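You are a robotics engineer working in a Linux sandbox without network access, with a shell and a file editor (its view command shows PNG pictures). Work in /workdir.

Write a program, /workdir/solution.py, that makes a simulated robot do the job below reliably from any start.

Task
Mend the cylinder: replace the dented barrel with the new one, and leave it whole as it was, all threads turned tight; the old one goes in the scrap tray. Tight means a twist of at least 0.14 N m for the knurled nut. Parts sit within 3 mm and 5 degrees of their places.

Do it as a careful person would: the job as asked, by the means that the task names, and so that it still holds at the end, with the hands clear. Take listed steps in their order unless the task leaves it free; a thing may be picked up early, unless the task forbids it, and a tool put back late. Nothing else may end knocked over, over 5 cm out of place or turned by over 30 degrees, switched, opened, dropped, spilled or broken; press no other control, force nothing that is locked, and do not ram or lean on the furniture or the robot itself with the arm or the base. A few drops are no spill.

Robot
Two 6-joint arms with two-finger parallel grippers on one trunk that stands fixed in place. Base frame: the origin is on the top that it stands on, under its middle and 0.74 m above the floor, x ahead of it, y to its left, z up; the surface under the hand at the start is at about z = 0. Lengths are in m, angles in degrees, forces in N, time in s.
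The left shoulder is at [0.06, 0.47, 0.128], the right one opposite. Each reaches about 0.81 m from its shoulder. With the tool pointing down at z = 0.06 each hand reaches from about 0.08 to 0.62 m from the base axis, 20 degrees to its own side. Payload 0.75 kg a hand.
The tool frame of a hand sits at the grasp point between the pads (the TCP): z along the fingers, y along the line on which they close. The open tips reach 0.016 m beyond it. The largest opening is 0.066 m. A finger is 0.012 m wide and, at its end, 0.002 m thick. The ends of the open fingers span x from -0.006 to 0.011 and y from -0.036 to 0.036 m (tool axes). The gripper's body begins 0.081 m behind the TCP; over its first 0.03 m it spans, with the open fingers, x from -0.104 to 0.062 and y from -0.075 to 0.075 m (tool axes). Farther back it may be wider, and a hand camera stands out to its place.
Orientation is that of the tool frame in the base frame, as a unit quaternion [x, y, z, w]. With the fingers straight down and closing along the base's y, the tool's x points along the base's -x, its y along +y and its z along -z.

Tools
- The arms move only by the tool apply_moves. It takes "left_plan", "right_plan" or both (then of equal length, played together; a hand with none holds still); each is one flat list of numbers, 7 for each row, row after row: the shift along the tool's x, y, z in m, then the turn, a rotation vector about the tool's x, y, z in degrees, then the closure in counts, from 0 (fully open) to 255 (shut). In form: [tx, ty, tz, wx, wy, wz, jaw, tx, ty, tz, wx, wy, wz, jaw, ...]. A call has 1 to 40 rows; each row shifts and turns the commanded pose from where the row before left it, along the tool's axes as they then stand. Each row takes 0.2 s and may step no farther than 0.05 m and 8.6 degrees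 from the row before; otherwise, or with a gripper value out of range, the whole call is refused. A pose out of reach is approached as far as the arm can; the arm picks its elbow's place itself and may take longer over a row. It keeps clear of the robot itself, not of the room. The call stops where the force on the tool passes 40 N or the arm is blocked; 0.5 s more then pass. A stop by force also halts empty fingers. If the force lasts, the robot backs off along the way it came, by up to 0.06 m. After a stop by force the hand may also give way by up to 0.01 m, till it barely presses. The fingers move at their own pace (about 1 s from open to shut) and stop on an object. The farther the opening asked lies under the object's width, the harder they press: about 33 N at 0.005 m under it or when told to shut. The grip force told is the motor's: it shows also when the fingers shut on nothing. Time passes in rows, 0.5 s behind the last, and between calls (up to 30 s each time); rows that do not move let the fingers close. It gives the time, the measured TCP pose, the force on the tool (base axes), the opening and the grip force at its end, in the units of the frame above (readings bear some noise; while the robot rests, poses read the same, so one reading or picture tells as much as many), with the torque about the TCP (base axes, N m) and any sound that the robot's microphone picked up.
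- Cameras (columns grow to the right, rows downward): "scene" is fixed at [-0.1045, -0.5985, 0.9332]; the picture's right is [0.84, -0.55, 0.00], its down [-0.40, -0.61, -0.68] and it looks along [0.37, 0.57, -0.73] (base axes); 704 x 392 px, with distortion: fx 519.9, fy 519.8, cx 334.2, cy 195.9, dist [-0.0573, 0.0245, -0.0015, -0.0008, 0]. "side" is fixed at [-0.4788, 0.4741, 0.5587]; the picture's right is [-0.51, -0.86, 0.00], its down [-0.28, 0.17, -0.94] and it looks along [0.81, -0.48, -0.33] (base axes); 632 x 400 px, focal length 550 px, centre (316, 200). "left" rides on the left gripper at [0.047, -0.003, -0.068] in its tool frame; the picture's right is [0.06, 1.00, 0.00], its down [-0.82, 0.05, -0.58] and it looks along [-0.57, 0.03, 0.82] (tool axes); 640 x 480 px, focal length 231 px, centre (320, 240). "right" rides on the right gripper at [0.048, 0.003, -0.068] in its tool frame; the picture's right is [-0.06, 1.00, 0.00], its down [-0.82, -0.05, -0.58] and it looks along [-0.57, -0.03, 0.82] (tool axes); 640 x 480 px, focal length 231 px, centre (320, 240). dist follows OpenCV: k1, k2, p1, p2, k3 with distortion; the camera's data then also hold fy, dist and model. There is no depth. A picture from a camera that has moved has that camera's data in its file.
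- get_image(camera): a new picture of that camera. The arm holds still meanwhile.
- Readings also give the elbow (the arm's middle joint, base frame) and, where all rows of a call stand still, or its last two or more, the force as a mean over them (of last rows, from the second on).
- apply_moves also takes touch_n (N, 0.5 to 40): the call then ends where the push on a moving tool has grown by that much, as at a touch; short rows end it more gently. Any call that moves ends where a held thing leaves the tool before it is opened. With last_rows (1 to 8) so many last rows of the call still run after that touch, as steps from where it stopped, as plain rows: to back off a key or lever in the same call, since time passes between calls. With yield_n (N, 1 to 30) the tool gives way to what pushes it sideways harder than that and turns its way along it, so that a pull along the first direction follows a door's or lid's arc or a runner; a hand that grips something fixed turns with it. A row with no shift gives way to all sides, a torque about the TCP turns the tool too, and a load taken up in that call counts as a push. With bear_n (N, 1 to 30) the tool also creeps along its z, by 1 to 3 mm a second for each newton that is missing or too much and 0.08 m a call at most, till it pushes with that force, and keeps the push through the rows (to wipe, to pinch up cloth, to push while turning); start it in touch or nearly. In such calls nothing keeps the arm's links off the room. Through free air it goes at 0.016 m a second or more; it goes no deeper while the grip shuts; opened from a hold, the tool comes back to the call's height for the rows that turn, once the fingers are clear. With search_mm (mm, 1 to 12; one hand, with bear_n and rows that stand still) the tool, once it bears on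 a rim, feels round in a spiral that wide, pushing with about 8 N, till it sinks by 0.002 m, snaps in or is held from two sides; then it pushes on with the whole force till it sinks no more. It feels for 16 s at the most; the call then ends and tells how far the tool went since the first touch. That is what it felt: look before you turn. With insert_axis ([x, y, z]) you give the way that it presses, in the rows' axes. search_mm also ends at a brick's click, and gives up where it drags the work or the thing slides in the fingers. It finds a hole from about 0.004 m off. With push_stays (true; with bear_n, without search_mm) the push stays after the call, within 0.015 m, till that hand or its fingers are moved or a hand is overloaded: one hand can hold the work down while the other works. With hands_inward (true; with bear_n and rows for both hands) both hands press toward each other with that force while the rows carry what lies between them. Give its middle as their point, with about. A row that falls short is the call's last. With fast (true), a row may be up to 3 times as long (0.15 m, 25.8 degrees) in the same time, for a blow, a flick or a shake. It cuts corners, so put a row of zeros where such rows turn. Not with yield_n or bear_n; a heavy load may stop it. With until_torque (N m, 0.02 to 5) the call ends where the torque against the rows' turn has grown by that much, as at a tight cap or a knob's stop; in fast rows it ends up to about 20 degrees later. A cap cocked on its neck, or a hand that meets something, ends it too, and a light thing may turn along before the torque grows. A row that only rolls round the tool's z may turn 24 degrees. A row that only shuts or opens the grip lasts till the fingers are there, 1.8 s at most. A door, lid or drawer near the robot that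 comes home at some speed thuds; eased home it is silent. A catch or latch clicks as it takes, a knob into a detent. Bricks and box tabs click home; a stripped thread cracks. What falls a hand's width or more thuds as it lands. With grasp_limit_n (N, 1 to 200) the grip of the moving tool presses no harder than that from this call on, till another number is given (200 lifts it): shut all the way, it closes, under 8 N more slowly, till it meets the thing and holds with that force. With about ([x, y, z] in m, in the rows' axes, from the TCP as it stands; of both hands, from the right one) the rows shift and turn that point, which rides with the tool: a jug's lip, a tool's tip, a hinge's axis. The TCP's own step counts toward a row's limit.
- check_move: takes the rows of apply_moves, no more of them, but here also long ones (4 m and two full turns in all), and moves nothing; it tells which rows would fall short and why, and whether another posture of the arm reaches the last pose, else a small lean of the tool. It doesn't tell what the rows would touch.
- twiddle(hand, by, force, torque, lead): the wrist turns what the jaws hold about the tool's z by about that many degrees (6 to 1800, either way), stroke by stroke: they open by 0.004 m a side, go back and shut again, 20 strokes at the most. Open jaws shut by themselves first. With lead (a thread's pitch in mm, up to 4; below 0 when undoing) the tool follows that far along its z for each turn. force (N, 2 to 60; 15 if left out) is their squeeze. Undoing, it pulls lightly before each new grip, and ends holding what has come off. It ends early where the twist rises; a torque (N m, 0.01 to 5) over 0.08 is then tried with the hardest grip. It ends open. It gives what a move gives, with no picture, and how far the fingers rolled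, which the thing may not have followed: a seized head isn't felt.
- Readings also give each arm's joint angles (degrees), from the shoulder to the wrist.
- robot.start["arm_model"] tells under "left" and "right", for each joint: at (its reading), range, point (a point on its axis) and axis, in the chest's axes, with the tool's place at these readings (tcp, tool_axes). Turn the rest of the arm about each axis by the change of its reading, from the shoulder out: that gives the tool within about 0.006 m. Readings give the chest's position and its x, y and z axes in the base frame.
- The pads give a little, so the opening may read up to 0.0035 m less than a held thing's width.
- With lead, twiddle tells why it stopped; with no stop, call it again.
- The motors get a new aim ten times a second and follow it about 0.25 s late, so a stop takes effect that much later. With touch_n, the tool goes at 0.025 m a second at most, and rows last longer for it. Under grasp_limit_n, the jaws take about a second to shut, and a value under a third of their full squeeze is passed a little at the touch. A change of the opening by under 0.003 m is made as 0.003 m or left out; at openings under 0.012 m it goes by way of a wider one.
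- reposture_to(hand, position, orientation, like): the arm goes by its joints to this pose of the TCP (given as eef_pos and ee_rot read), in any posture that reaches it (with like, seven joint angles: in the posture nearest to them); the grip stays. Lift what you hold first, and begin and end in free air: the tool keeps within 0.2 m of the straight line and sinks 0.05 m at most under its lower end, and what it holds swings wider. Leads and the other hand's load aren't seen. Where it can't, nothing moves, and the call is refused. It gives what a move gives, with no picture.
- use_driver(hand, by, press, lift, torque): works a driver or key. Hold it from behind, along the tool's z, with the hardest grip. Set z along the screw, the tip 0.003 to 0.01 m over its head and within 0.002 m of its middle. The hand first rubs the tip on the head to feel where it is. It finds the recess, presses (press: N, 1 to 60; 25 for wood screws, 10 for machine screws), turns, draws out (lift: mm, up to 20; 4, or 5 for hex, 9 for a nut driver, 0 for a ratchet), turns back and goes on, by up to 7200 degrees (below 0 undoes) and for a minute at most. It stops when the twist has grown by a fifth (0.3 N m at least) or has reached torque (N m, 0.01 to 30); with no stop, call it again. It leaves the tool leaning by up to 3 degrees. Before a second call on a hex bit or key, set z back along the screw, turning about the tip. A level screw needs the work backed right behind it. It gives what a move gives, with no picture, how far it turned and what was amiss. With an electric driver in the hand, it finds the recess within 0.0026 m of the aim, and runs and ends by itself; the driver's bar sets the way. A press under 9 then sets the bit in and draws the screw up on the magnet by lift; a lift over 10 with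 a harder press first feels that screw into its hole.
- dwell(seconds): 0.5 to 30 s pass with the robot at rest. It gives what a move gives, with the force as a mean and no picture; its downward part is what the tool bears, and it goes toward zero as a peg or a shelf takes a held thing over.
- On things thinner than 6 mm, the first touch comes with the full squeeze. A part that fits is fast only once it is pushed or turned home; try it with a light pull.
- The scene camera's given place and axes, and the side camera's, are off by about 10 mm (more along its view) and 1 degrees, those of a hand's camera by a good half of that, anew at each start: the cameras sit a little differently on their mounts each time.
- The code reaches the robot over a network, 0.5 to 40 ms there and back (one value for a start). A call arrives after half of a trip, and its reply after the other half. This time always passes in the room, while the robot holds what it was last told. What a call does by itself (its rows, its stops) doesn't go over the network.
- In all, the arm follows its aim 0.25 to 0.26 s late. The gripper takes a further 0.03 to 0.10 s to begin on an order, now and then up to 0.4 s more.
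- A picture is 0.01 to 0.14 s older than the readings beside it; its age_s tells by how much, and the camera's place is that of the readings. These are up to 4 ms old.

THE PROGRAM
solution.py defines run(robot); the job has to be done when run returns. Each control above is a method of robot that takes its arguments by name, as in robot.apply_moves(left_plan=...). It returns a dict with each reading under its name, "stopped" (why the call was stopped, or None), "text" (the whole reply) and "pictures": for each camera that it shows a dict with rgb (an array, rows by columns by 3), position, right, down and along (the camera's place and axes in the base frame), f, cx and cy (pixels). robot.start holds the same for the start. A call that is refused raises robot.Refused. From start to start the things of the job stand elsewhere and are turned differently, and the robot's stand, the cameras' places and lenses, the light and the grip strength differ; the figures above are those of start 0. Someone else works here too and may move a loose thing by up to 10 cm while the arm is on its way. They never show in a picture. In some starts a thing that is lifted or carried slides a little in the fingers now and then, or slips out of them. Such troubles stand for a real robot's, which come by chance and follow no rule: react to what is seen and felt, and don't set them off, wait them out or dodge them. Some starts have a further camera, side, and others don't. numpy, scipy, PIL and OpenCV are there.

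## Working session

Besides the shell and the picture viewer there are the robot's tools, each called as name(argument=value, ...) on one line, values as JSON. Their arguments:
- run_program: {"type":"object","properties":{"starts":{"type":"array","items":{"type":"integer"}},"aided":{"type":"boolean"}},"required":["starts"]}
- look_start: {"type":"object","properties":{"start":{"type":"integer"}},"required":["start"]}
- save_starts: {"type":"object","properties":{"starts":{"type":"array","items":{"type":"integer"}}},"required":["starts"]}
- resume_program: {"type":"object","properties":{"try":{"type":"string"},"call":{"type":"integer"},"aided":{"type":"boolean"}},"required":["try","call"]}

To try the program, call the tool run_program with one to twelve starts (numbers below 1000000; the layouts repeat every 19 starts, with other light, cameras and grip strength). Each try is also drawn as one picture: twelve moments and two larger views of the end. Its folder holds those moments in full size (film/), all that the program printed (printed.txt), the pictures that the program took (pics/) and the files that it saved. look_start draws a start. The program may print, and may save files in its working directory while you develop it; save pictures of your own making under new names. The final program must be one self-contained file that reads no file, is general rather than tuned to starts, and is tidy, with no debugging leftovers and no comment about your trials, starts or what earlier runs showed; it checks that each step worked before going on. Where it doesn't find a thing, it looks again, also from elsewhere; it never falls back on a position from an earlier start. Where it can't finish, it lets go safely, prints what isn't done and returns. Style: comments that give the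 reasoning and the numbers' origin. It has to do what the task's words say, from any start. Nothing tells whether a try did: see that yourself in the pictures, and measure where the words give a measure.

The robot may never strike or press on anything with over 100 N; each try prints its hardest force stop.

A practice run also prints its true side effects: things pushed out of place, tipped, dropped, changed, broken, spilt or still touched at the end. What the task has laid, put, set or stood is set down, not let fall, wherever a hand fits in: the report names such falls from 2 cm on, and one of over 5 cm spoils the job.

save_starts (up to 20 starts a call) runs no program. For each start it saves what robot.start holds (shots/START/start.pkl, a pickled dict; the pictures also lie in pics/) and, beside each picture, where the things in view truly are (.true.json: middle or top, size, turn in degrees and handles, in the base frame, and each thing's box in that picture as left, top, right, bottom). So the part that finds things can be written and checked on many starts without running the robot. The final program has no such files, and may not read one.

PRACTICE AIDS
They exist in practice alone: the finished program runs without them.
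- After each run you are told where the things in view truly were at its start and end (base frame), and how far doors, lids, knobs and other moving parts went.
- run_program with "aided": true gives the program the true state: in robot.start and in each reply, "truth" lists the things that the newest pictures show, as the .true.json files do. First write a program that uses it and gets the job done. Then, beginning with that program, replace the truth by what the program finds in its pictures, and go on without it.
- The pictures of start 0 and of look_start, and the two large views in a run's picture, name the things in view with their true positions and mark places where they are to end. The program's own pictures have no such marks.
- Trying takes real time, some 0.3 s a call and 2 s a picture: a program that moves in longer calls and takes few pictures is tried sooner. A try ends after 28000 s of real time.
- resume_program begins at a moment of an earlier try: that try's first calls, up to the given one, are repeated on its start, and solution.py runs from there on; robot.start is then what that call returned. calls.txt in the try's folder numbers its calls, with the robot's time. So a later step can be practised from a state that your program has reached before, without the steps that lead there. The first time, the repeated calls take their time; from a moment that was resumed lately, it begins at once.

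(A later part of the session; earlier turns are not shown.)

View /workdir/v/a.png

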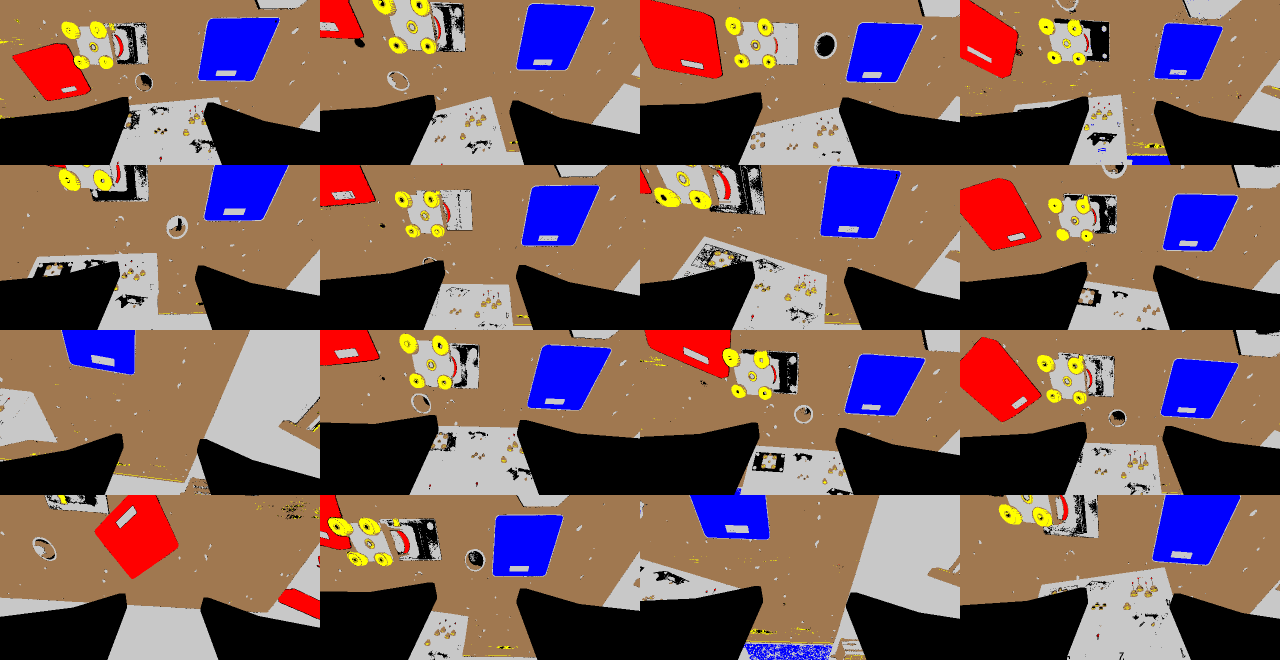

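```bash
cd /workdir; ls; wc -l src/*.py; cat build.py
```

```text
__pycache__
an1.py
an2.py
ba.pkl
ba.py
boot.py
build.py
cal0.py
cal1.pkl
cal1.py
cal2.pkl
cal2.py
cal3.py
cal4.py
core.py
dev0.py
dh.py
dv.py
ex1.py
kin0.py
m1.py
m2.py
mont.py
pics
runs
shots
solution.py
src
start0
summ.py
t1.py
t2.py
t3.py
v
   73 src/p0_head.py
  257 src/p1_edges.py
   47 src/p2_shapes.py
  289 src/p3_hand.py
  127 src/p4_bench.py
  793 total
import glob
src='\n\n'.join(open(f).read().rstrip('\n')+'\n' for f in sorted(glob.glob('/workdir/src/p*.py')))
open('/workdir/core.py','w').write(src)
```

```bash
cd /workdir; cat src/p0_head.py src/p1_edges.py
```

```text
import math

import cv2
import numpy as np
from scipy import linalg, ndimage
from scipy.spatial.transform import Rotation

MM = 0.001
UP = np.array([0.0, 0.0, 1.0])


# ---------------------------------------------------------------- poses

def rot(vec):
    return cv2.Rodrigues(np.asarray(vec, float))[0]


def rotvec(matrix):
    return Rotation.from_matrix(matrix).as_rotvec()


def pose(position=(0, 0, 0), axes=None):
    T = np.eye(4)
    T[:3, 3] = position
    if axes is not None:
        T[:3, :3] = axes
    return T


def spin(degrees):
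    return pose(axes=rot(UP * math.radians(degrees)))


def shift(x=0.0, y=0.0, z=0.0):
    return pose((x, y, z))


def inv(T):
    return pose(-T[:3, :3].T @ T[:3, 3], T[:3, :3].T)


def move(T, points):
    return np.asarray(points, float) @ T[:3, :3].T + T[:3, 3]


def twist(d):
    """Six numbers (shift, rotation vector) as a pose."""
    return pose(d[:3], rot(d[3:]))


def untwist(T):
    return np.r_[T[:3, 3], rotvec(T[:3, :3])]


def wrap(degrees, period=360.0):
    return (degrees + period / 2) % period - period / 2


def heading(T):
    return math.degrees(math.atan2(T[1, 0], T[0, 0]))


def lean(T):
    """Degrees between a pose's z axis and the vertical, either way up."""
    return math.degrees(math.acos(min(1.0, abs(T[2, 2]))))


def norm(v):
    return float(np.linalg.norm(v))


def first(pair):
    return pair[0]
# ---------------------------------------------------------------- pictures and edge models

class Picture:
    """One camera frame as an ideal pinhole picture; `given` is the camera pose that came with it."""

    def __init__(self, data):
        self.f, self.centre = float(data["f"]), np.array([data["cx"], data["cy"]], float)
        rgb = np.ascontiguousarray(data["rgb"], dtype=np.uint8)
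        if data.get("dist") is not None:
            ideal = np.array([[self.f, 0, data["cx"]], [0, self.f, data["cy"]], [0, 0, 1.0]])
            lens = ideal.copy()
            lens[1, 1] = data.get("fy", self.f)
            rgb = cv2.undistort(rgb, lens, np.array(data["dist"], float), None, ideal)
        self.rgb = rgb
        self.height, self.width = rgb.shape[:2]
        # One exposure for all pictures, so that one contrast threshold serves in any light.
        self.image = rgb.astype(np.float32) * np.float32(150.0 / max(np.percentile(rgb[::4, ::4].mean(2), 75), 30))
        axes = np.array([data["right"], data["down"], data["along"]], float).T
        self.given = pose(data["position"], Rotation.from_matrix(axes).as_matrix())
        self.free = np.ones(rgb.shape[:2], bool)
        self.edge_maps = {}

    def project(self, points):
        return points[..., :2] / np.maximum(points[..., 2:], 1e-4) * self.f + self.centre

    def rays(self, pixels):
        xy = (np.asarray(pixels, float) - self.centre) / self.f
        return np.concatenate([xy, np.ones(xy.shape[:-1] + (1,))], -1)

    def on_level(self, camera, pixels, z):
        """Where the rays through these pixels meet the height z."""
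        way = self.rays(pixels) @ camera[:3, :3].T
        return camera[:3, 3] + way * (z - camera[2, 3]) / np.minimum(way[..., 2:], -1e-3)

    def shows(self, pixels, margin=3):
        x, y = pixels[..., 0], pixels[..., 1]
        inside = (x > margin) & (y > margin) & (x < self.width - 1 - margin) & (y < self.height - 1 - margin)
        return inside & self.free[np.clip(y, 0, self.height - 1).astype(int), np.clip(x, 0, self.width - 1).astype(int)]

    def colours(self, pixels):
        flat = np.asarray(pixels, np.float32).reshape(-1, 2)
        count = len(flat)
        flat = np.resize(flat, (count // 1024 + 1, 1024, 2))
        found = cv2.remap(self.image, flat, None, cv2.INTER_LINEAR, borderMode=cv2.BORDER_REPLICATE)
        return found.reshape(-1, 3)[:count].reshape(np.shape(pixels)[:-1] + (3,))

    def contrast(self, pixels, normals, reach):
        """Colour change per pixel along each normal, in half-pixel steps, averaged along the edge."""
        steps = np.arange(-reach - 1, reach + 1.01, 0.5)
        along = np.stack([-normals[:, 1], normals[:, 0]], 1)
        line = pixels[:, None] + steps[None, :, None] * normals[:, None]
        profile = sum(self.colours(line + side * along[:, None]) for side in (-1.0, 0.0, 1.0)) / 3
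        return steps[1:-1], np.linalg.norm(profile[:, 2:] - profile[:, :-2], axis=2) / math.sqrt(3)

    def edges_near(self, pixels, normals, reach):
        """Offsets along each normal of the contrast peaks, and how sure each is (0 where there is none)."""
        steps, g = self.contrast(pixels, normals, reach)
        before, at, after = g[:, :-2], g[:, 1:-1], g[:, 2:]
        peak = (at >= before) & (at > after) & (at > 0.35 * ndimage.maximum_filter1d(g, 9, axis=1)[:, 1:-1])
        offsets = steps[1:-1] + 0.25 * (before - after) / np.minimum(before - 2 * at + after, -1e-6) * peak
        return offsets, peak * at ** 2 / (at ** 2 + 10.0 ** 2) * (at > 4)

    def edge_map(self, slack):
        """For each pixel and each of 8 directions: how well an edge of that direction shows within `slack` pixels."""
        if not self.edge_maps:
            smooth = cv2.GaussianBlur(self.image, (0, 0), 0.7)
            gx, gy = cv2.Scharr(smooth, -1, 1, 0) / 32, cv2.Scharr(smooth, -1, 0, 1) / 32
            xx, yy, xy = (gx * gx).mean(2), (gy * gy).mean(2), (gx * gy).mean(2)
            angle, strength = np.arctan2(2 * xy, xx - yy), (xx + yy) / (xx + yy + 6.0 ** 2)
            self.edge_maps[0] = [strength * np.maximum(np.cos(angle - k * math.pi / 4), 0) ** 2 for k in range(8)]
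        if slack not in self.edge_maps:
            spread = [cv2.dilate(m, np.ones((2 * slack - 1,) * 2, np.uint8)) for m in self.edge_maps[0]]
            self.edge_maps[slack] = np.array([cv2.blur(m, (3, 3)) for m in spread])
        return self.edge_maps[slack]


class Shape:
    """A rigid thing as the edges that show in a picture and the solids that hide other edges (mm in, m out)."""

    def __init__(self):
        self.points, self.ways = np.zeros((0, 3)), np.zeros((0, 3))
        self.sides, self.boxes, self.drums = [], [], []

    def _add(self, points, ways):
        self.points, self.ways = np.r_[self.points, points * MM], np.r_[self.ways, ways]
        return self

    def line(self, a, b, count):
        a, b = np.array(a, float), np.array(b, float)
        return self._add(a + np.outer((np.arange(count) + 1) / (count + 1), b - a), np.tile((b - a) / norm(b - a), (count, 1)))

    def outline(self, hx, hy, z, count):
        corners = [(hx, hy, z), (-hx, hy, z), (-hx, -hy, z), (hx, -hy, z)]
        for k in range(4):
            self.line(corners[k - 1], corners[k], count)
        return self

    def circle(self, x, y, z, r, count):
        t = (np.arange(count) + 0.5) * 2 * math.pi / count
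        return self._add(np.c_[x + r * np.cos(t), y + r * np.sin(t), np.full(count, z)], np.c_[-np.sin(t), np.cos(t), 0 * t])

    def box(self, hx, hy, z0, z1):
        self.boxes.append((np.array([-hx, -hy, z0]) * MM, np.array([hx, hy, z1]) * MM))
        return self

    def drum(self, x, y, r, z0, z1, count=0, hollow=False):
        """An upright cylinder or open tube, with `count` points on each of its two outlines."""
        self.drums.append((*np.array([x, y, r, z0, z1]) * MM, hollow))
        if count:
            self.sides.append((np.array([x, y]) * MM, r * MM, (z0 + (z1 - z0) * (np.arange(count) + 1) / (count + 1)) * MM))
        return self

    def edges(self, eye):
        points, ways = [self.points], [self.ways]
        for middle, r, heights in self.sides:
            towards = eye[:2] - middle
            grazing = math.acos(min(1.0, r / max(norm(towards), 1e-6)))
            for angle in math.atan2(towards[1], towards[0]) + np.array([-grazing, grazing]):
                points.append(np.c_[np.tile(middle + r * np.array([math.cos(angle), math.sin(angle)]), (len(heights), 1)), heights])
                ways.append(np.tile(UP, (len(heights), 1)))
        return np.concatenate(points), np.concatenate(ways)

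    def hides(self, eye, points):
        """Which sight lines pass through a solid; solids are shrunk a little so that their own edges show."""
        way = points - eye
        way = np.where(np.abs(way) < 1e-9, 1e-9, way)
        hidden = np.zeros(len(points), bool)
        skin = 0.15 * MM
        for low, high in self.boxes:
            a, b = (low + skin - eye) / way, (high - skin - eye) / way
            hidden |= np.maximum(np.minimum(a, b).max(1), 0) < np.minimum(np.maximum(a, b).min(1), 1)
        flat = (way[:, :2] ** 2).sum(1)
        for x, y, r, z0, z1, hollow in self.drums:
            off = eye[:2] - (x, y)
            middle = -(way[:, :2] @ off) / flat
            half = np.sqrt(np.maximum(middle ** 2 - (off @ off - (r - skin) ** 2) / flat, 0))
            a, b = (z0 + skin - eye[2]) / way[:, 2], (z1 - skin - eye[2]) / way[:, 2]
            enter, leave = np.maximum(np.minimum(a, b), 0), np.minimum(np.maximum(a, b), 1)
            crosses = np.maximum(middle - half, enter) < np.minimum(middle + half, leave)
            hidden |= crosses & ~(hollow & (middle - half < enter) & (middle + half > leave))
        return hidden


def visible_edges(pic, camera, things, hiding=()):
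    """Edge points and directions of (shape, pose) pairs that the camera can see, in the frame of the poses."""
    points, ways = [], []
    for shape, T in things:
        p, w = shape.edges(move(inv(T), camera[:3, 3]))
        points.append(move(T, p))
        ways.append(w @ T[:3, :3].T)
    points, ways = np.concatenate(points), np.concatenate(ways)
    local = move(inv(camera), points)
    seen = (local[:, 2] > 0.01) & pic.shows(pic.project(local))
    for shape, T in list(things) + list(hiding):
        back = inv(T)
        seen &= ~shape.hides(move(back, camera[:3, 3]), move(back, points))
    return points[seen], ways[seen]


def in_picture(pic, camera, points, ways):
    """Pixels and edge normals."""
    local = move(inv(camera), points)
    pixels = pic.project(local)
    along = pic.project(local + 1e-4 * ways @ camera[:3, :3]) - pixels
    along /= np.maximum(np.linalg.norm(along, axis=1, keepdims=True), 1e-9)
    return pixels, np.c_[along[:, 1], -along[:, 0]]


def edge_terms(pic, camera, points, ways, blur):
    """For a least-squares fit: each point's miss in pixels, its weight, and the miss's slope by the point's place.

    Every contrast peak near a point votes, the nearer the more; a point with no peak within `blur` drops out.
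    """
    pixels, normals = in_picture(pic, camera, points, ways)
    offsets, sure = pic.edges_near(pixels, normals, math.ceil(2.5 * blur + 0.5))
    votes = sure * np.exp(-0.5 * (offsets / blur) ** 2)
    total = votes.sum(1)
    miss = (votes * offsets).sum(1) / np.maximum(total, 1e-9)
    local = move(inv(camera), points)
    slope = np.c_[normals, -(normals * local[:, :2]).sum(1) / local[:, 2]] * pic.f / local[:, 2:]
    return miss, total / (total + 0.25), slope @ camera[:3, :3].T


def support(pic, camera, things, hiding=()):
    """The share of the visible edge points that have an edge within a pixel, and their number."""
    points, ways = visible_edges(pic, camera, things, hiding)
    if not len(points):
        return 0.0, 0
    offsets, sure = pic.edges_near(*in_picture(pic, camera, points, ways), 2)
    return float(np.minimum(1.5 * (sure * np.exp(-0.5 * (offsets / 0.7) ** 2)).max(1), 1).mean()), len(points)


def fit_pose(edges_at, pic, camera, pivot, spread, blurs):
    """Slide a set of edges onto the picture. Returns the motion that does it and that motion's covariance.

    `edges_at(motion)` gives the visible edges after a motion; `spread` is the prior (6 x 6) on the motion,
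    as a shift and turn in the axes of the pose `pivot`.
    """
    prior, d = np.linalg.inv(spread), np.zeros(6)
    info, axes = prior, pivot[:3, :3]
    for blur in blurs:
        points, ways = edges_at(pivot @ twist(d) @ inv(pivot))
        if len(points) < 6:
            break
        miss, weight, slope = edge_terms(pic, camera, points, ways, blur)
        J = np.c_[slope @ axes, np.cross(points - move(pivot, d[:3]), slope) @ axes]
        # Neighbouring points err together, so each counts as if it were good to a pixel or so.
        weight = weight / max(0.8, blur) ** 2
        info = prior + J.T @ (J * weight[:, None])
        step = np.linalg.solve(info, J.T @ (weight * miss) - prior @ d)
        d = np.r_[d[:3] + step[:3], rotvec(rot(step[3:]) @ rot(d[3:]))]
    return pivot @ twist(d) @ inv(pivot), np.linalg.inv(info)


def spread_of(mm, degrees):
    return np.diag(np.r_[np.broadcast_to(mm, 3) * MM, np.radians(np.broadcast_to(degrees, 3))] ** 2)


def best_shift(pic, camera, points, ways, reach):
    """The whole-picture shift in pixels that puts most edge points on edges, as a turn of the things about the camera."""
    pixels, normals = in_picture(pic, camera, points, ways)
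    steps, g = pic.contrast(pixels, normals, math.ceil(1.5 * reach))
    g = ndimage.maximum_filter1d(g ** 2 / (g ** 2 + 15.0 ** 2), 3, axis=1)
    grid = np.stack(np.meshgrid(*[np.arange(-reach, reach + 0.1, 1.0)] * 2), -1).reshape(-1, 2)
    index = np.rint((grid @ normals.T - steps[0]) * 2).astype(int)
    best = grid[g[np.arange(len(points)), index].mean(1).argmax()]
    a, b = pic.rays([pixels.mean(0), pixels.mean(0) + best])
    return camera @ pose(axes=rot(np.cross(a, b) / norm(a) / norm(b))) @ inv(camera)


def scan(pic, camera, points, ways, poses, slack):
    """A quick score for each of many poses of a set of edge points; points out of sight count as half-hearted."""
    maps, scores = pic.edge_map(slack), []
    for chunk in np.array_split(inv(camera) @ poses, len(poses) * len(points) // 200000 + 1):
        turn = chunk[:, :3, :3].transpose(0, 2, 1)
        local, along = points @ turn + chunk[:, None, :3, 3], ways @ turn
        pixels = pic.project(local)
        dx, dy = np.moveaxis(along[..., :2] * local[..., 2:] - local[..., :2] * along[..., 2:], -1, 0)
        direction = np.rint(np.arctan2(-dx, dy) * 8 / math.pi).astype(int) % 8
        x, y = np.moveaxis(np.rint(np.clip(pixels, 0, (pic.width - 1, pic.height - 1))).astype(int), -1, 0)
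        scores.append(np.where(pic.shows(pixels), maps[direction, y, x], 0.25).mean(1))
    return np.concatenate(scores)


def grid_of(*axes):
    """Poses for all combinations of shifts (three axes, m) and turns (three more, degrees)."""
    d = np.stack(np.meshgrid(*axes), -1).reshape(-1, 6).astype(float)
    poses = np.tile(np.eye(4), (len(d), 1, 1))
    poses[:, :3, 3], poses[:, :3, :3] = d[:, :3], Rotation.from_rotvec(np.radians(d[:, 3:])).as_matrix()
    return poses


def fit_thing(pic, camera, shape, T, spread, hiding=()):
    """How well the picture supports a thing near T, and its pose (`spread` is in the thing's own axes)."""
    M, _ = fit_pose(lambda M: visible_edges(pic, camera, [(shape, M @ T)], hiding), pic, camera, T, spread, [3, 2, 2, 1.5, 1, 1, 0.8])
    score, count = support(pic, camera, [(shape, M @ T)], hiding)
    return score * min(1.0, count / 30), M @ T
```

```bash
cd /workdir; cat src/p2_shapes.py src/p3_hand.py
```

```text
# ---------------------------------------------------------------- the cylinder's parts
# Sizes in mm, measured in close-up pictures. Each part has its origin in the middle of its seating face.

CORNERS = [(-23, -23), (23, 23), (-23, 23), (23, -23)]   # tie rods, in crosswise order
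BARREL_SEAT, COVER_SEAT, NUT_SEAT, ROD_TOP = 70, 140, 160, 170
TRAY_HALF = np.array([85, 75]) * MM


def stand_shape():
    s = Shape().outline(49.8, 74.8, 7, 22).outline(50, 75, 0.5, 22).box(50, 75, 0, 7.5)
    s.outline(39.7, 43, 45.4, 12).box(40, 43, 8, 45.6).outline(30, 30, 46, 10).box(30, 30, 46, BARREL_SEAT)
    for x, y in CORNERS:
        s.circle(math.copysign(34, x), math.copysign(61, y), 12.7, 6.5, 12)
        s.drum(x, y, 2.9, BARREL_SEAT, 156, 10).drum(x, y, 3.05, 156, 168.7, 4).circle(x, y, ROD_TOP + 0.2, 2, 8)
    return s.circle(0, 0, 105, 20.25, 30).drum(0, 0, 23.1, BARREL_SEAT, 101, 4)


def cover_shape():
    s = Shape().outline(29.9, 29.9, 0, 14).outline(29.9, 29.9, 20, 14).box(30, 30, 0, 20)
    for x, y in CORNERS:
        s.circle(x, y, 20, 3.9, 12)
    return s.circle(0, 0, 22, 7.9, 20).circle(0, 0, 22, 4.4, 14)


def barrel_shape():
    return (Shape().circle(0, 0, 70, 26.1, 48).circle(0, 0, 70, 23.7, 48).circle(0, 0, 0, 26.1, 30).circle(0, 0, 0, 23.7, 30)
            .drum(0, 0, 26.2, 0, 70, 10, hollow=True))


STAND, COVER, NEW_BARREL = stand_shape(), cover_shape(), barrel_shape()
OLD_BARREL = barrel_shape().circle(0, 0, 10.8, 26.6, 30).circle(0, 0, 28.4, 26.6, 30)   # with its red band
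NUT = (Shape().circle(0, 0, 20, 10.83, 28).circle(0, 0, 20, 3.15, 12).circle(0, 0, 8, 10.83, 24)
       .drum(0, 0, 10.83, 8, 20, 3).drum(0, 0, 6.45, 0, 8, 2))


def finger_shape(gap):
    """The fingers' three straight outline edges in the tool frame."""
    s = Shape()
    for side in (-1, 1):
        for a, b, count in (((8.36, 2.21, 15), (14.35, 15.35, -15), 24), ((8, 0.13, 16.2), (-0.3, 0, 15.8), 8),
                            ((-1.65, 0, 15), (-24.66, 6.39, -48), 36)):
            s.line(*[(x, side * (y + gap / 2 / MM), z) for x, y, z in (a, b)], count)
    return s


FINGER_OUTLINE = np.array([(8.4, 0, 16), (8.4, 2.2, 16), (15, 16, -17), (27.5, 25, -45), (27.5, 48, -45), (0, 48, -62),
                           (-27, 7, -56), (-1.6, 0, 16)]) * MM
# ---------------------------------------------------------------- one arm

OPEN, SHUT = 0, 255
TIP = 16 * MM                                             # the fingertips lie this far beyond the TCP
FLIP = pose(axes=np.diag([-1.0, 1.0, -1.0]))              # fingers down, camera on the robot's side
SLACK = np.radians([0.13, 1.05, 0.42, 0.1, 0.27, 0.17])  # half the dead band of each joint, from step tests
LOCAL_ERROR = spread_of(0.7, 0.15)                        # what joint offsets leave unexplained


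class Trouble(Exception):
    """A step did not work out."""


def jaw_for(gap):
    return float(np.clip((0.066 - gap) / 0.066 * 243, OPEN, SHUT))


class Hand:
    """An arm with its camera. Poses are the hand's true ones, as far as the pictures have shown them.

    The motors' readings are off by a shifted base, an offset in each joint and a small rest that changes from
    place to place; a Kalman filter learns all three from pictures of the cylinder.
    """

    def __init__(self, robot, name):
        self.robot, self.name = robot, name
        start = robot.start
        model = start["arm_model"][name]
        chest = pose(start["chest position"], np.array(start["chest axes"]).T)
        self.live = [k for k, (low, high) in enumerate(model["range"]) if high > low]
        self.limits = np.radians(np.array(model["range"])[self.live])
        self.rest = np.radians(np.array(model["at"])[self.live])
        self.axes = np.array(model["axis"])[self.live] @ chest[:3, :3].T
        self.axes /= np.linalg.norm(self.axes, axis=1, keepdims=True)
        self.pivots = move(chest, np.array(model["point"])[self.live])
        self.rest_pose = chest @ pose(model["tcp"], Rotation.from_matrix(np.array(model["tool_axes"]).T).as_matrix())
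        self.shoulder = self.pivots[1]
        self.sense = np.sign(self.axes[5] @ self.rest_pose[:3, 2])
        self.given_mount = inv(self.rest_pose) @ Picture(start["pictures"][name]).given
        self.mount = self.given_mount
        self.errors = np.zeros(18)
        self.doubt = linalg.block_diag(spread_of([20, 20, 6], [0.3, 0.3, 2]), np.eye(6) * math.radians(2.5) ** 2, LOCAL_ERROR)
        self.q, self.jaw, self.reply = self.rest.copy(), OPEN, start
        self.gap = start[name + "_finger_gap"]
        self.aim, self.middle = self.rest.copy(), np.zeros(6)

    # -- kinematics

    def forward(self, q):
        """The pose that the motors would read, and its Jacobian."""
        T, J = np.eye(4), np.zeros((6, 6))
        for k in range(6):
            J[:3, k], J[3:, k] = move(T, self.pivots[k]), T[:3, :3] @ self.axes[k]
            R = rot(self.axes[k] * (q[k] - self.rest[k]))
            T = T @ pose(self.pivots[k] - R @ self.pivots[k], R)
        T = T @ self.rest_pose
        J[:3] = np.cross(J[3:].T, T[:3, 3] - J[:3].T).T
        return T, J

    def inverse(self, T, q):
        """Joint angles near q for a pose, and by how much they miss it (m; a degree counts as 0.5 mm)."""
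        q, weight = q.copy(), np.array([1, 1, 1, 0.03, 0.03, 0.03])
        for _ in range(40):
            F, J = self.forward(q)
            miss = weight * np.r_[T[:3, 3] - F[:3, 3], rotvec(T[:3, :3] @ F[:3, :3].T)]
            J = J * weight[:, None]
            step = np.linalg.solve(J.T @ J + 1e-7 * np.eye(6), J.T @ miss)
            q = np.clip(q + step * min(1.0, 0.4 / max(abs(step).max(), 1e-9)), *self.limits.T)
            if abs(step).max() < 1e-5:
                break
        return q, norm(miss)

    def tool_at(self, q, errors):
        return twist(errors[:6]) @ self.forward(q + errors[6:12])[0] @ twist(errors[12:])

    @property
    def tool(self):
        return self.tool_at(self.q, self.errors)

    @property
    def camera(self):
        return self.tool @ self.mount

    def joints_for(self, T, near):
        e = self.errors
        q, miss = self.inverse(inv(twist(e[:6])) @ T @ inv(twist(e[12:])), near + e[6:12])
        return q - e[6:12], miss

    def slope(self):
        """How the tool's pose, in its own axes, changes with each of the 18 errors."""
        back = inv(self.tool)
        return np.array([untwist(back @ self.tool_at(self.q, self.errors + d)) for d in 1e-5 * np.eye(18)]).T / 1e-5

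    # -- readings

    def read(self, reply):
        """Take the joint angles from a reply, refined by its TCP position, which has more digits."""
        self.reply, self.gap = reply, reply[self.name + "_finger_gap"]
        q = np.radians(np.array(reply[self.name + "_joint angles"])[self.live])
        F, J = self.forward(q)
        turn = Rotation.from_quat(reply[self.name + "_ee_rot"]).as_matrix()
        weight = 1 / np.array([0.12 * MM] * 3 + [0.0008] * 3)
        miss = np.r_[reply[self.name + "_eef_pos"] - F[:3, 3], rotvec(turn @ F[:3, :3].T)]
        q = q + np.linalg.lstsq(np.r_[J * weight[:, None], np.eye(6) / 0.0007], np.r_[miss * weight, np.zeros(6)], rcond=None)[0]
        # The local error fades with the way travelled (over about 0.1 m), and a little with every move.
        keep = 0.93 * math.exp(-norm((q - self.q) * [4, 4, 4, 2, 2, 0.7]))
        fade = np.r_[np.ones(12), np.full(6, keep)]
        self.errors, self.doubt = self.errors * fade, self.doubt * np.outer(fade, fade)
        self.doubt[12:, 12:] += (1 - keep ** 2) * LOCAL_ERROR
        self.q = q
        return reply

    def picture(self):
        pic = Picture(self.robot.get_image(camera=self.name)["pictures"][self.name])
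        self.q = self.inverse(pic.given @ inv(self.given_mount), self.q)[0]
        return pic

    def mask_fingers(self, pic):
        mask = np.zeros(pic.free.shape, np.uint8)
        for side in (-1, 1):
            outline = (FINGER_OUTLINE + [0, self.gap / 2, 0]) * [1, side, 1]
            cv2.fillPoly(mask, [np.rint(pic.project(move(inv(self.mount), outline))).astype(np.int32)], 1)
        pic.free = cv2.dilate(mask, np.ones((7, 7), np.uint8)) == 0
        return pic

    def view(self):
        return self.mask_fingers(self.picture())

    def find_mount(self, pic):
        """Find where the camera truly sits on the hand, from the outline of the open fingers. Returns the fit's quality."""
        fingers = finger_shape(self.gap)
        outward = np.where(fingers.points[:, 1] > 0, 1.0, -1.0)[:, None]
        grey = cv2.GaussianBlur(np.log(pic.image.mean(2) + 20), (0, 0), 1.5)
        best, span = np.zeros(3), 18 * MM
        for step in (2 * MM, 0.7 * MM):
            axis = np.arange(-span, span + 1e-9, step)
            grid = best + np.stack(np.meshgrid(axis, axis, axis), -1).reshape(-1, 3)
            local = move(inv(self.given_mount), fingers.points[::2] - grid[:, None])
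            pixels = pic.project(local)
            across = in_picture(pic, self.given_mount, fingers.points, fingers.ways)[1] * outward
            inner, outer = [ndimage.map_coordinates(grey, np.moveaxis(pixels + d * across[::2], -1, 0)[::-1], order=0, mode="nearest")
                            for d in (2.5 * step / MM, -2.5 * step / MM)]
            sign = np.sign((across * (pic.project(move(inv(self.given_mount), outward * [0, self.gap / 2 + 0.008, 0] + [0.004, 0, -0.005]))
                                      - pic.project(move(inv(self.given_mount), fingers.points)))).sum(1))[::2]
            best, span = grid[np.clip((outer - inner) * sign, -0.5, 0.5).sum(1).argmax()], 2.8 * MM
        camera = pose(best) @ self.given_mount
        M, _ = fit_pose(lambda M: (move(M, fingers.points), fingers.ways @ M[:3, :3].T), pic, camera, camera,
                        spread_of(4, 1), [4, 3, 3, 2, 2, 1.5, 1, 1, 0.8, 0.8])
        return inv(M) @ camera, support(pic, camera, [(fingers, M)])[0]

    def locate(self, pic, things, hiding=(), tries=8):
        """Correct the hand's pose from a picture of things that stand fixed. Returns whether they were recognised."""
        tool, camera, slope = self.tool, self.camera, self.slope()
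        spread = slope @ self.doubt @ slope.T
        dice, best = np.random.default_rng(0), (0.0, None, None)
        for attempt in range(tries):
            wide = spread + (spread_of(1.5, 0.4) if attempt else spread_of(0.2, 0.05))
            guess = tool @ twist(dice.multivariate_normal(np.zeros(6), wide) * (attempt > 1)) @ inv(tool)

            def edges_at(M):
                # The things move against the hand, while what the hand holds stays.
                return visible_edges(pic, camera, [(shape, M @ guess @ T) for shape, T in things], hiding)

            points, ways = edges_at(np.eye(4))
            if len(points) < 40:
                continue
            reach = 3 * pic.f * math.sqrt(np.trace(wide[3:, 3:]) / 3 + np.trace(wide[:3, :3]) / 3 / 0.15 ** 2)
            if reach > 5:
                guess = best_shift(pic, camera, points, ways, min(round(reach), 40)) @ guess
            M, _ = fit_pose(edges_at, pic, camera, tool, 4 * wide, [3, 3, 2, 2, 1.5, 1.5, 1, 1] if reach > 5 else [2, 1.5, 1.5, 1, 1])
            score = support(pic, camera, [(shape, M @ guess @ T) for shape, T in things], hiding)[0]
            best = max(best, (score, attempt, M @ guess))
            if score > 0.75:
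                break
        self.score = best[0]
        if best[0] < 0.6:
            return False
        guess, weak = best[2], spread_of(5, 2)
        M, noise = fit_pose(edges_at, pic, camera, tool, weak, [1, 0.8, 0.8])
        seen = untwist(inv(tool) @ inv(M @ guess) @ tool)
        gain = self.doubt @ slope.T @ np.linalg.inv(spread + noise + spread_of(0.05, 0.02))
        # Large corrections are not linear, so the update is repeated about its own result.
        before = self.errors
        for _ in range(3):
            self.errors = before + gain @ (untwist(inv(self.tool) @ tool @ twist(seen)) + slope @ (self.errors - before))
        self.doubt = self.doubt - gain @ slope @ self.doubt
        self.doubt = (self.doubt + self.doubt.T) / 2
        return True

    # -- moving

    def call(self, rows, **options):
        plan = [float(x) for row in rows for x in row]
        return self.read(self.robot.apply_moves(**{self.name + "_plan": plan}, **options))

    def forget_aim(self):
        """After a call that has set the motors' aim itself, take it to lie where the hand is."""
        self.aim, self.middle = self.q.copy(), np.zeros(6)

    def follow(self, path, **options):
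        """Go through these joint angles, one row each, leading every joint by its dead band. Returns why it stopped."""
        for begin in range(0, len(path), 39):
            rows, q, at = [], self.q, self.forward(self.aim)[0]
            lead = np.clip(self.aim - q - self.middle, -SLACK, SLACK)
            travel = np.zeros(6)
            for goal in path[begin:begin + 39]:
                step = goal - q
                lead = np.where(abs(step) > 3e-4, np.sign(step) * SLACK, lead)
                travel = np.where(step * travel >= 0, travel + step, step)
                q, self.aim = goal, goal + self.middle + lead
                to = self.forward(self.aim)[0]
                d = untwist(inv(at) @ to)
                rows.append([*d[:3], *np.degrees(d[3:]), self.jaw])
                at = to
            stopped = self.call(rows + [[0] * 6 + [self.jaw]], **options)["stopped"]
            if stopped:
                self.forget_aim()
                return stopped
            # What a driven joint falls short by is partly chance and partly the band's middle, which moves with gravity.
            self.middle = self.middle + np.select([abs(travel) > 0.03, abs(travel) > 3e-4], [0.7, 0.35]) * (q - self.q)
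            lag = self.aim - self.q
            self.middle = np.clip(self.middle, lag - 1.1 * SLACK - 0.002, lag + 1.1 * SLACK + 0.002)
        return None

    def line_to(self, T, step=0.025):
        """Joint angles along the straight line to T, where a turn about the fingers goes the way the wrist allows."""
        now, path = self.tool, []
        last, miss = self.joints_for(T, self.guess_joints(T))
        if miss > 3 * MM:
            raise Trouble(f"the {self.name} hand cannot reach {np.round(T[:3, 3], 3)}")
        turn = abs(last - self.q)
        count = math.ceil(max(norm(T[:3, 3] - now[:3, 3]) / step, (turn[0] + turn[3:].sum()) / math.radians(5.5), 1e-6))
        for share in np.arange(1, count) / count:
            q = self.q + share * (last - self.q)
            between = self.tool_at(q, self.errors)
            between[:3, 3] = now[:3, 3] + share * (T[:3, 3] - now[:3, 3])
            path.append(self.joints_for(between, q)[0])
        return path + [last]

    def guess_joints(self, T):
        """A first guess for the inverse kinematics: elbow up, waist towards T, wrist roll within its range."""
        q = np.radians([0, 5, 85, 0, 90, 0])
        for joint in (0, 5):
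            F, J = self.forward(q)
            have, want = (F[:2, 3] - self.shoulder[:2], T[:2, 3] - self.shoulder[:2]) if joint == 0 else (F[:2, 1], T[:2, 1])
            q[joint] = math.atan2(have[0] * want[1] - have[1] * want[0], have @ want) * np.sign(J[5, joint])
        return q

    def go(self, T, step=0.025, **options):
        return self.follow(self.line_to(T, step), **options)

    def settle(self, T, within=0.5 * MM, along=1.5 * MM, degrees=0.8, point=np.eye(4), tries=12):
        """Trim the pose till `point` (a pose in the hand) is where T would bring it. Returns whether it got there.

        Each move ends some tenths of a millimetre off by chance, and the more so the more the big joints take part.
        """
        allowed = np.r_[within, within, along, np.radians([degrees, degrees, degrees])]
        for attempt in range(tries + 1):
            def miss(q):
                return untwist(inv(T @ point) @ self.tool_at(q, self.errors) @ point) / allowed

            now = miss(self.q)
            if max(norm(now[:2]), abs(now[2]), norm(now[3:5]), abs(now[5])) < 1:
                return True
            slope = np.array([miss(self.q + d) - now for d in 1e-5 * np.eye(6)]).T / 1e-5
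            for joints in ([0, 4], [0, 3, 4, 5], [0, 2, 3, 4, 5], [0, 1, 2, 3, 4, 5]):
                step = np.zeros(6)
                step[joints] = -np.linalg.lstsq(slope[:, joints], now, rcond=None)[0]
                if abs(now + slope @ step).max() < 0.6:
                    break
            if attempt == tries or (self.go(T) if abs(step).max() > 0.03 else self.follow([self.q + step])):
                return False

    def jaw_rows(self, jaw):
        self.jaw = jaw
        return [[0] * 6 + [jaw]]

    def roll_rows(self, degrees):
        """Rows that turn the last joint alone; positive is clockwise seen from behind the hand, as to do up a nut."""
        count = math.ceil(abs(degrees) / 23.9)
        self.aim = self.aim + np.eye(6)[5] * self.sense * math.radians(degrees)
        return [[0] * 5 + [degrees / count, self.jaw] for _ in range(count)]

    @property
    def roll(self):
        return self.sense * math.degrees(self.q[5])

    def set_jaw(self, jaw, **options):
        self.call(self.jaw_rows(jaw) * 2, **options)
```

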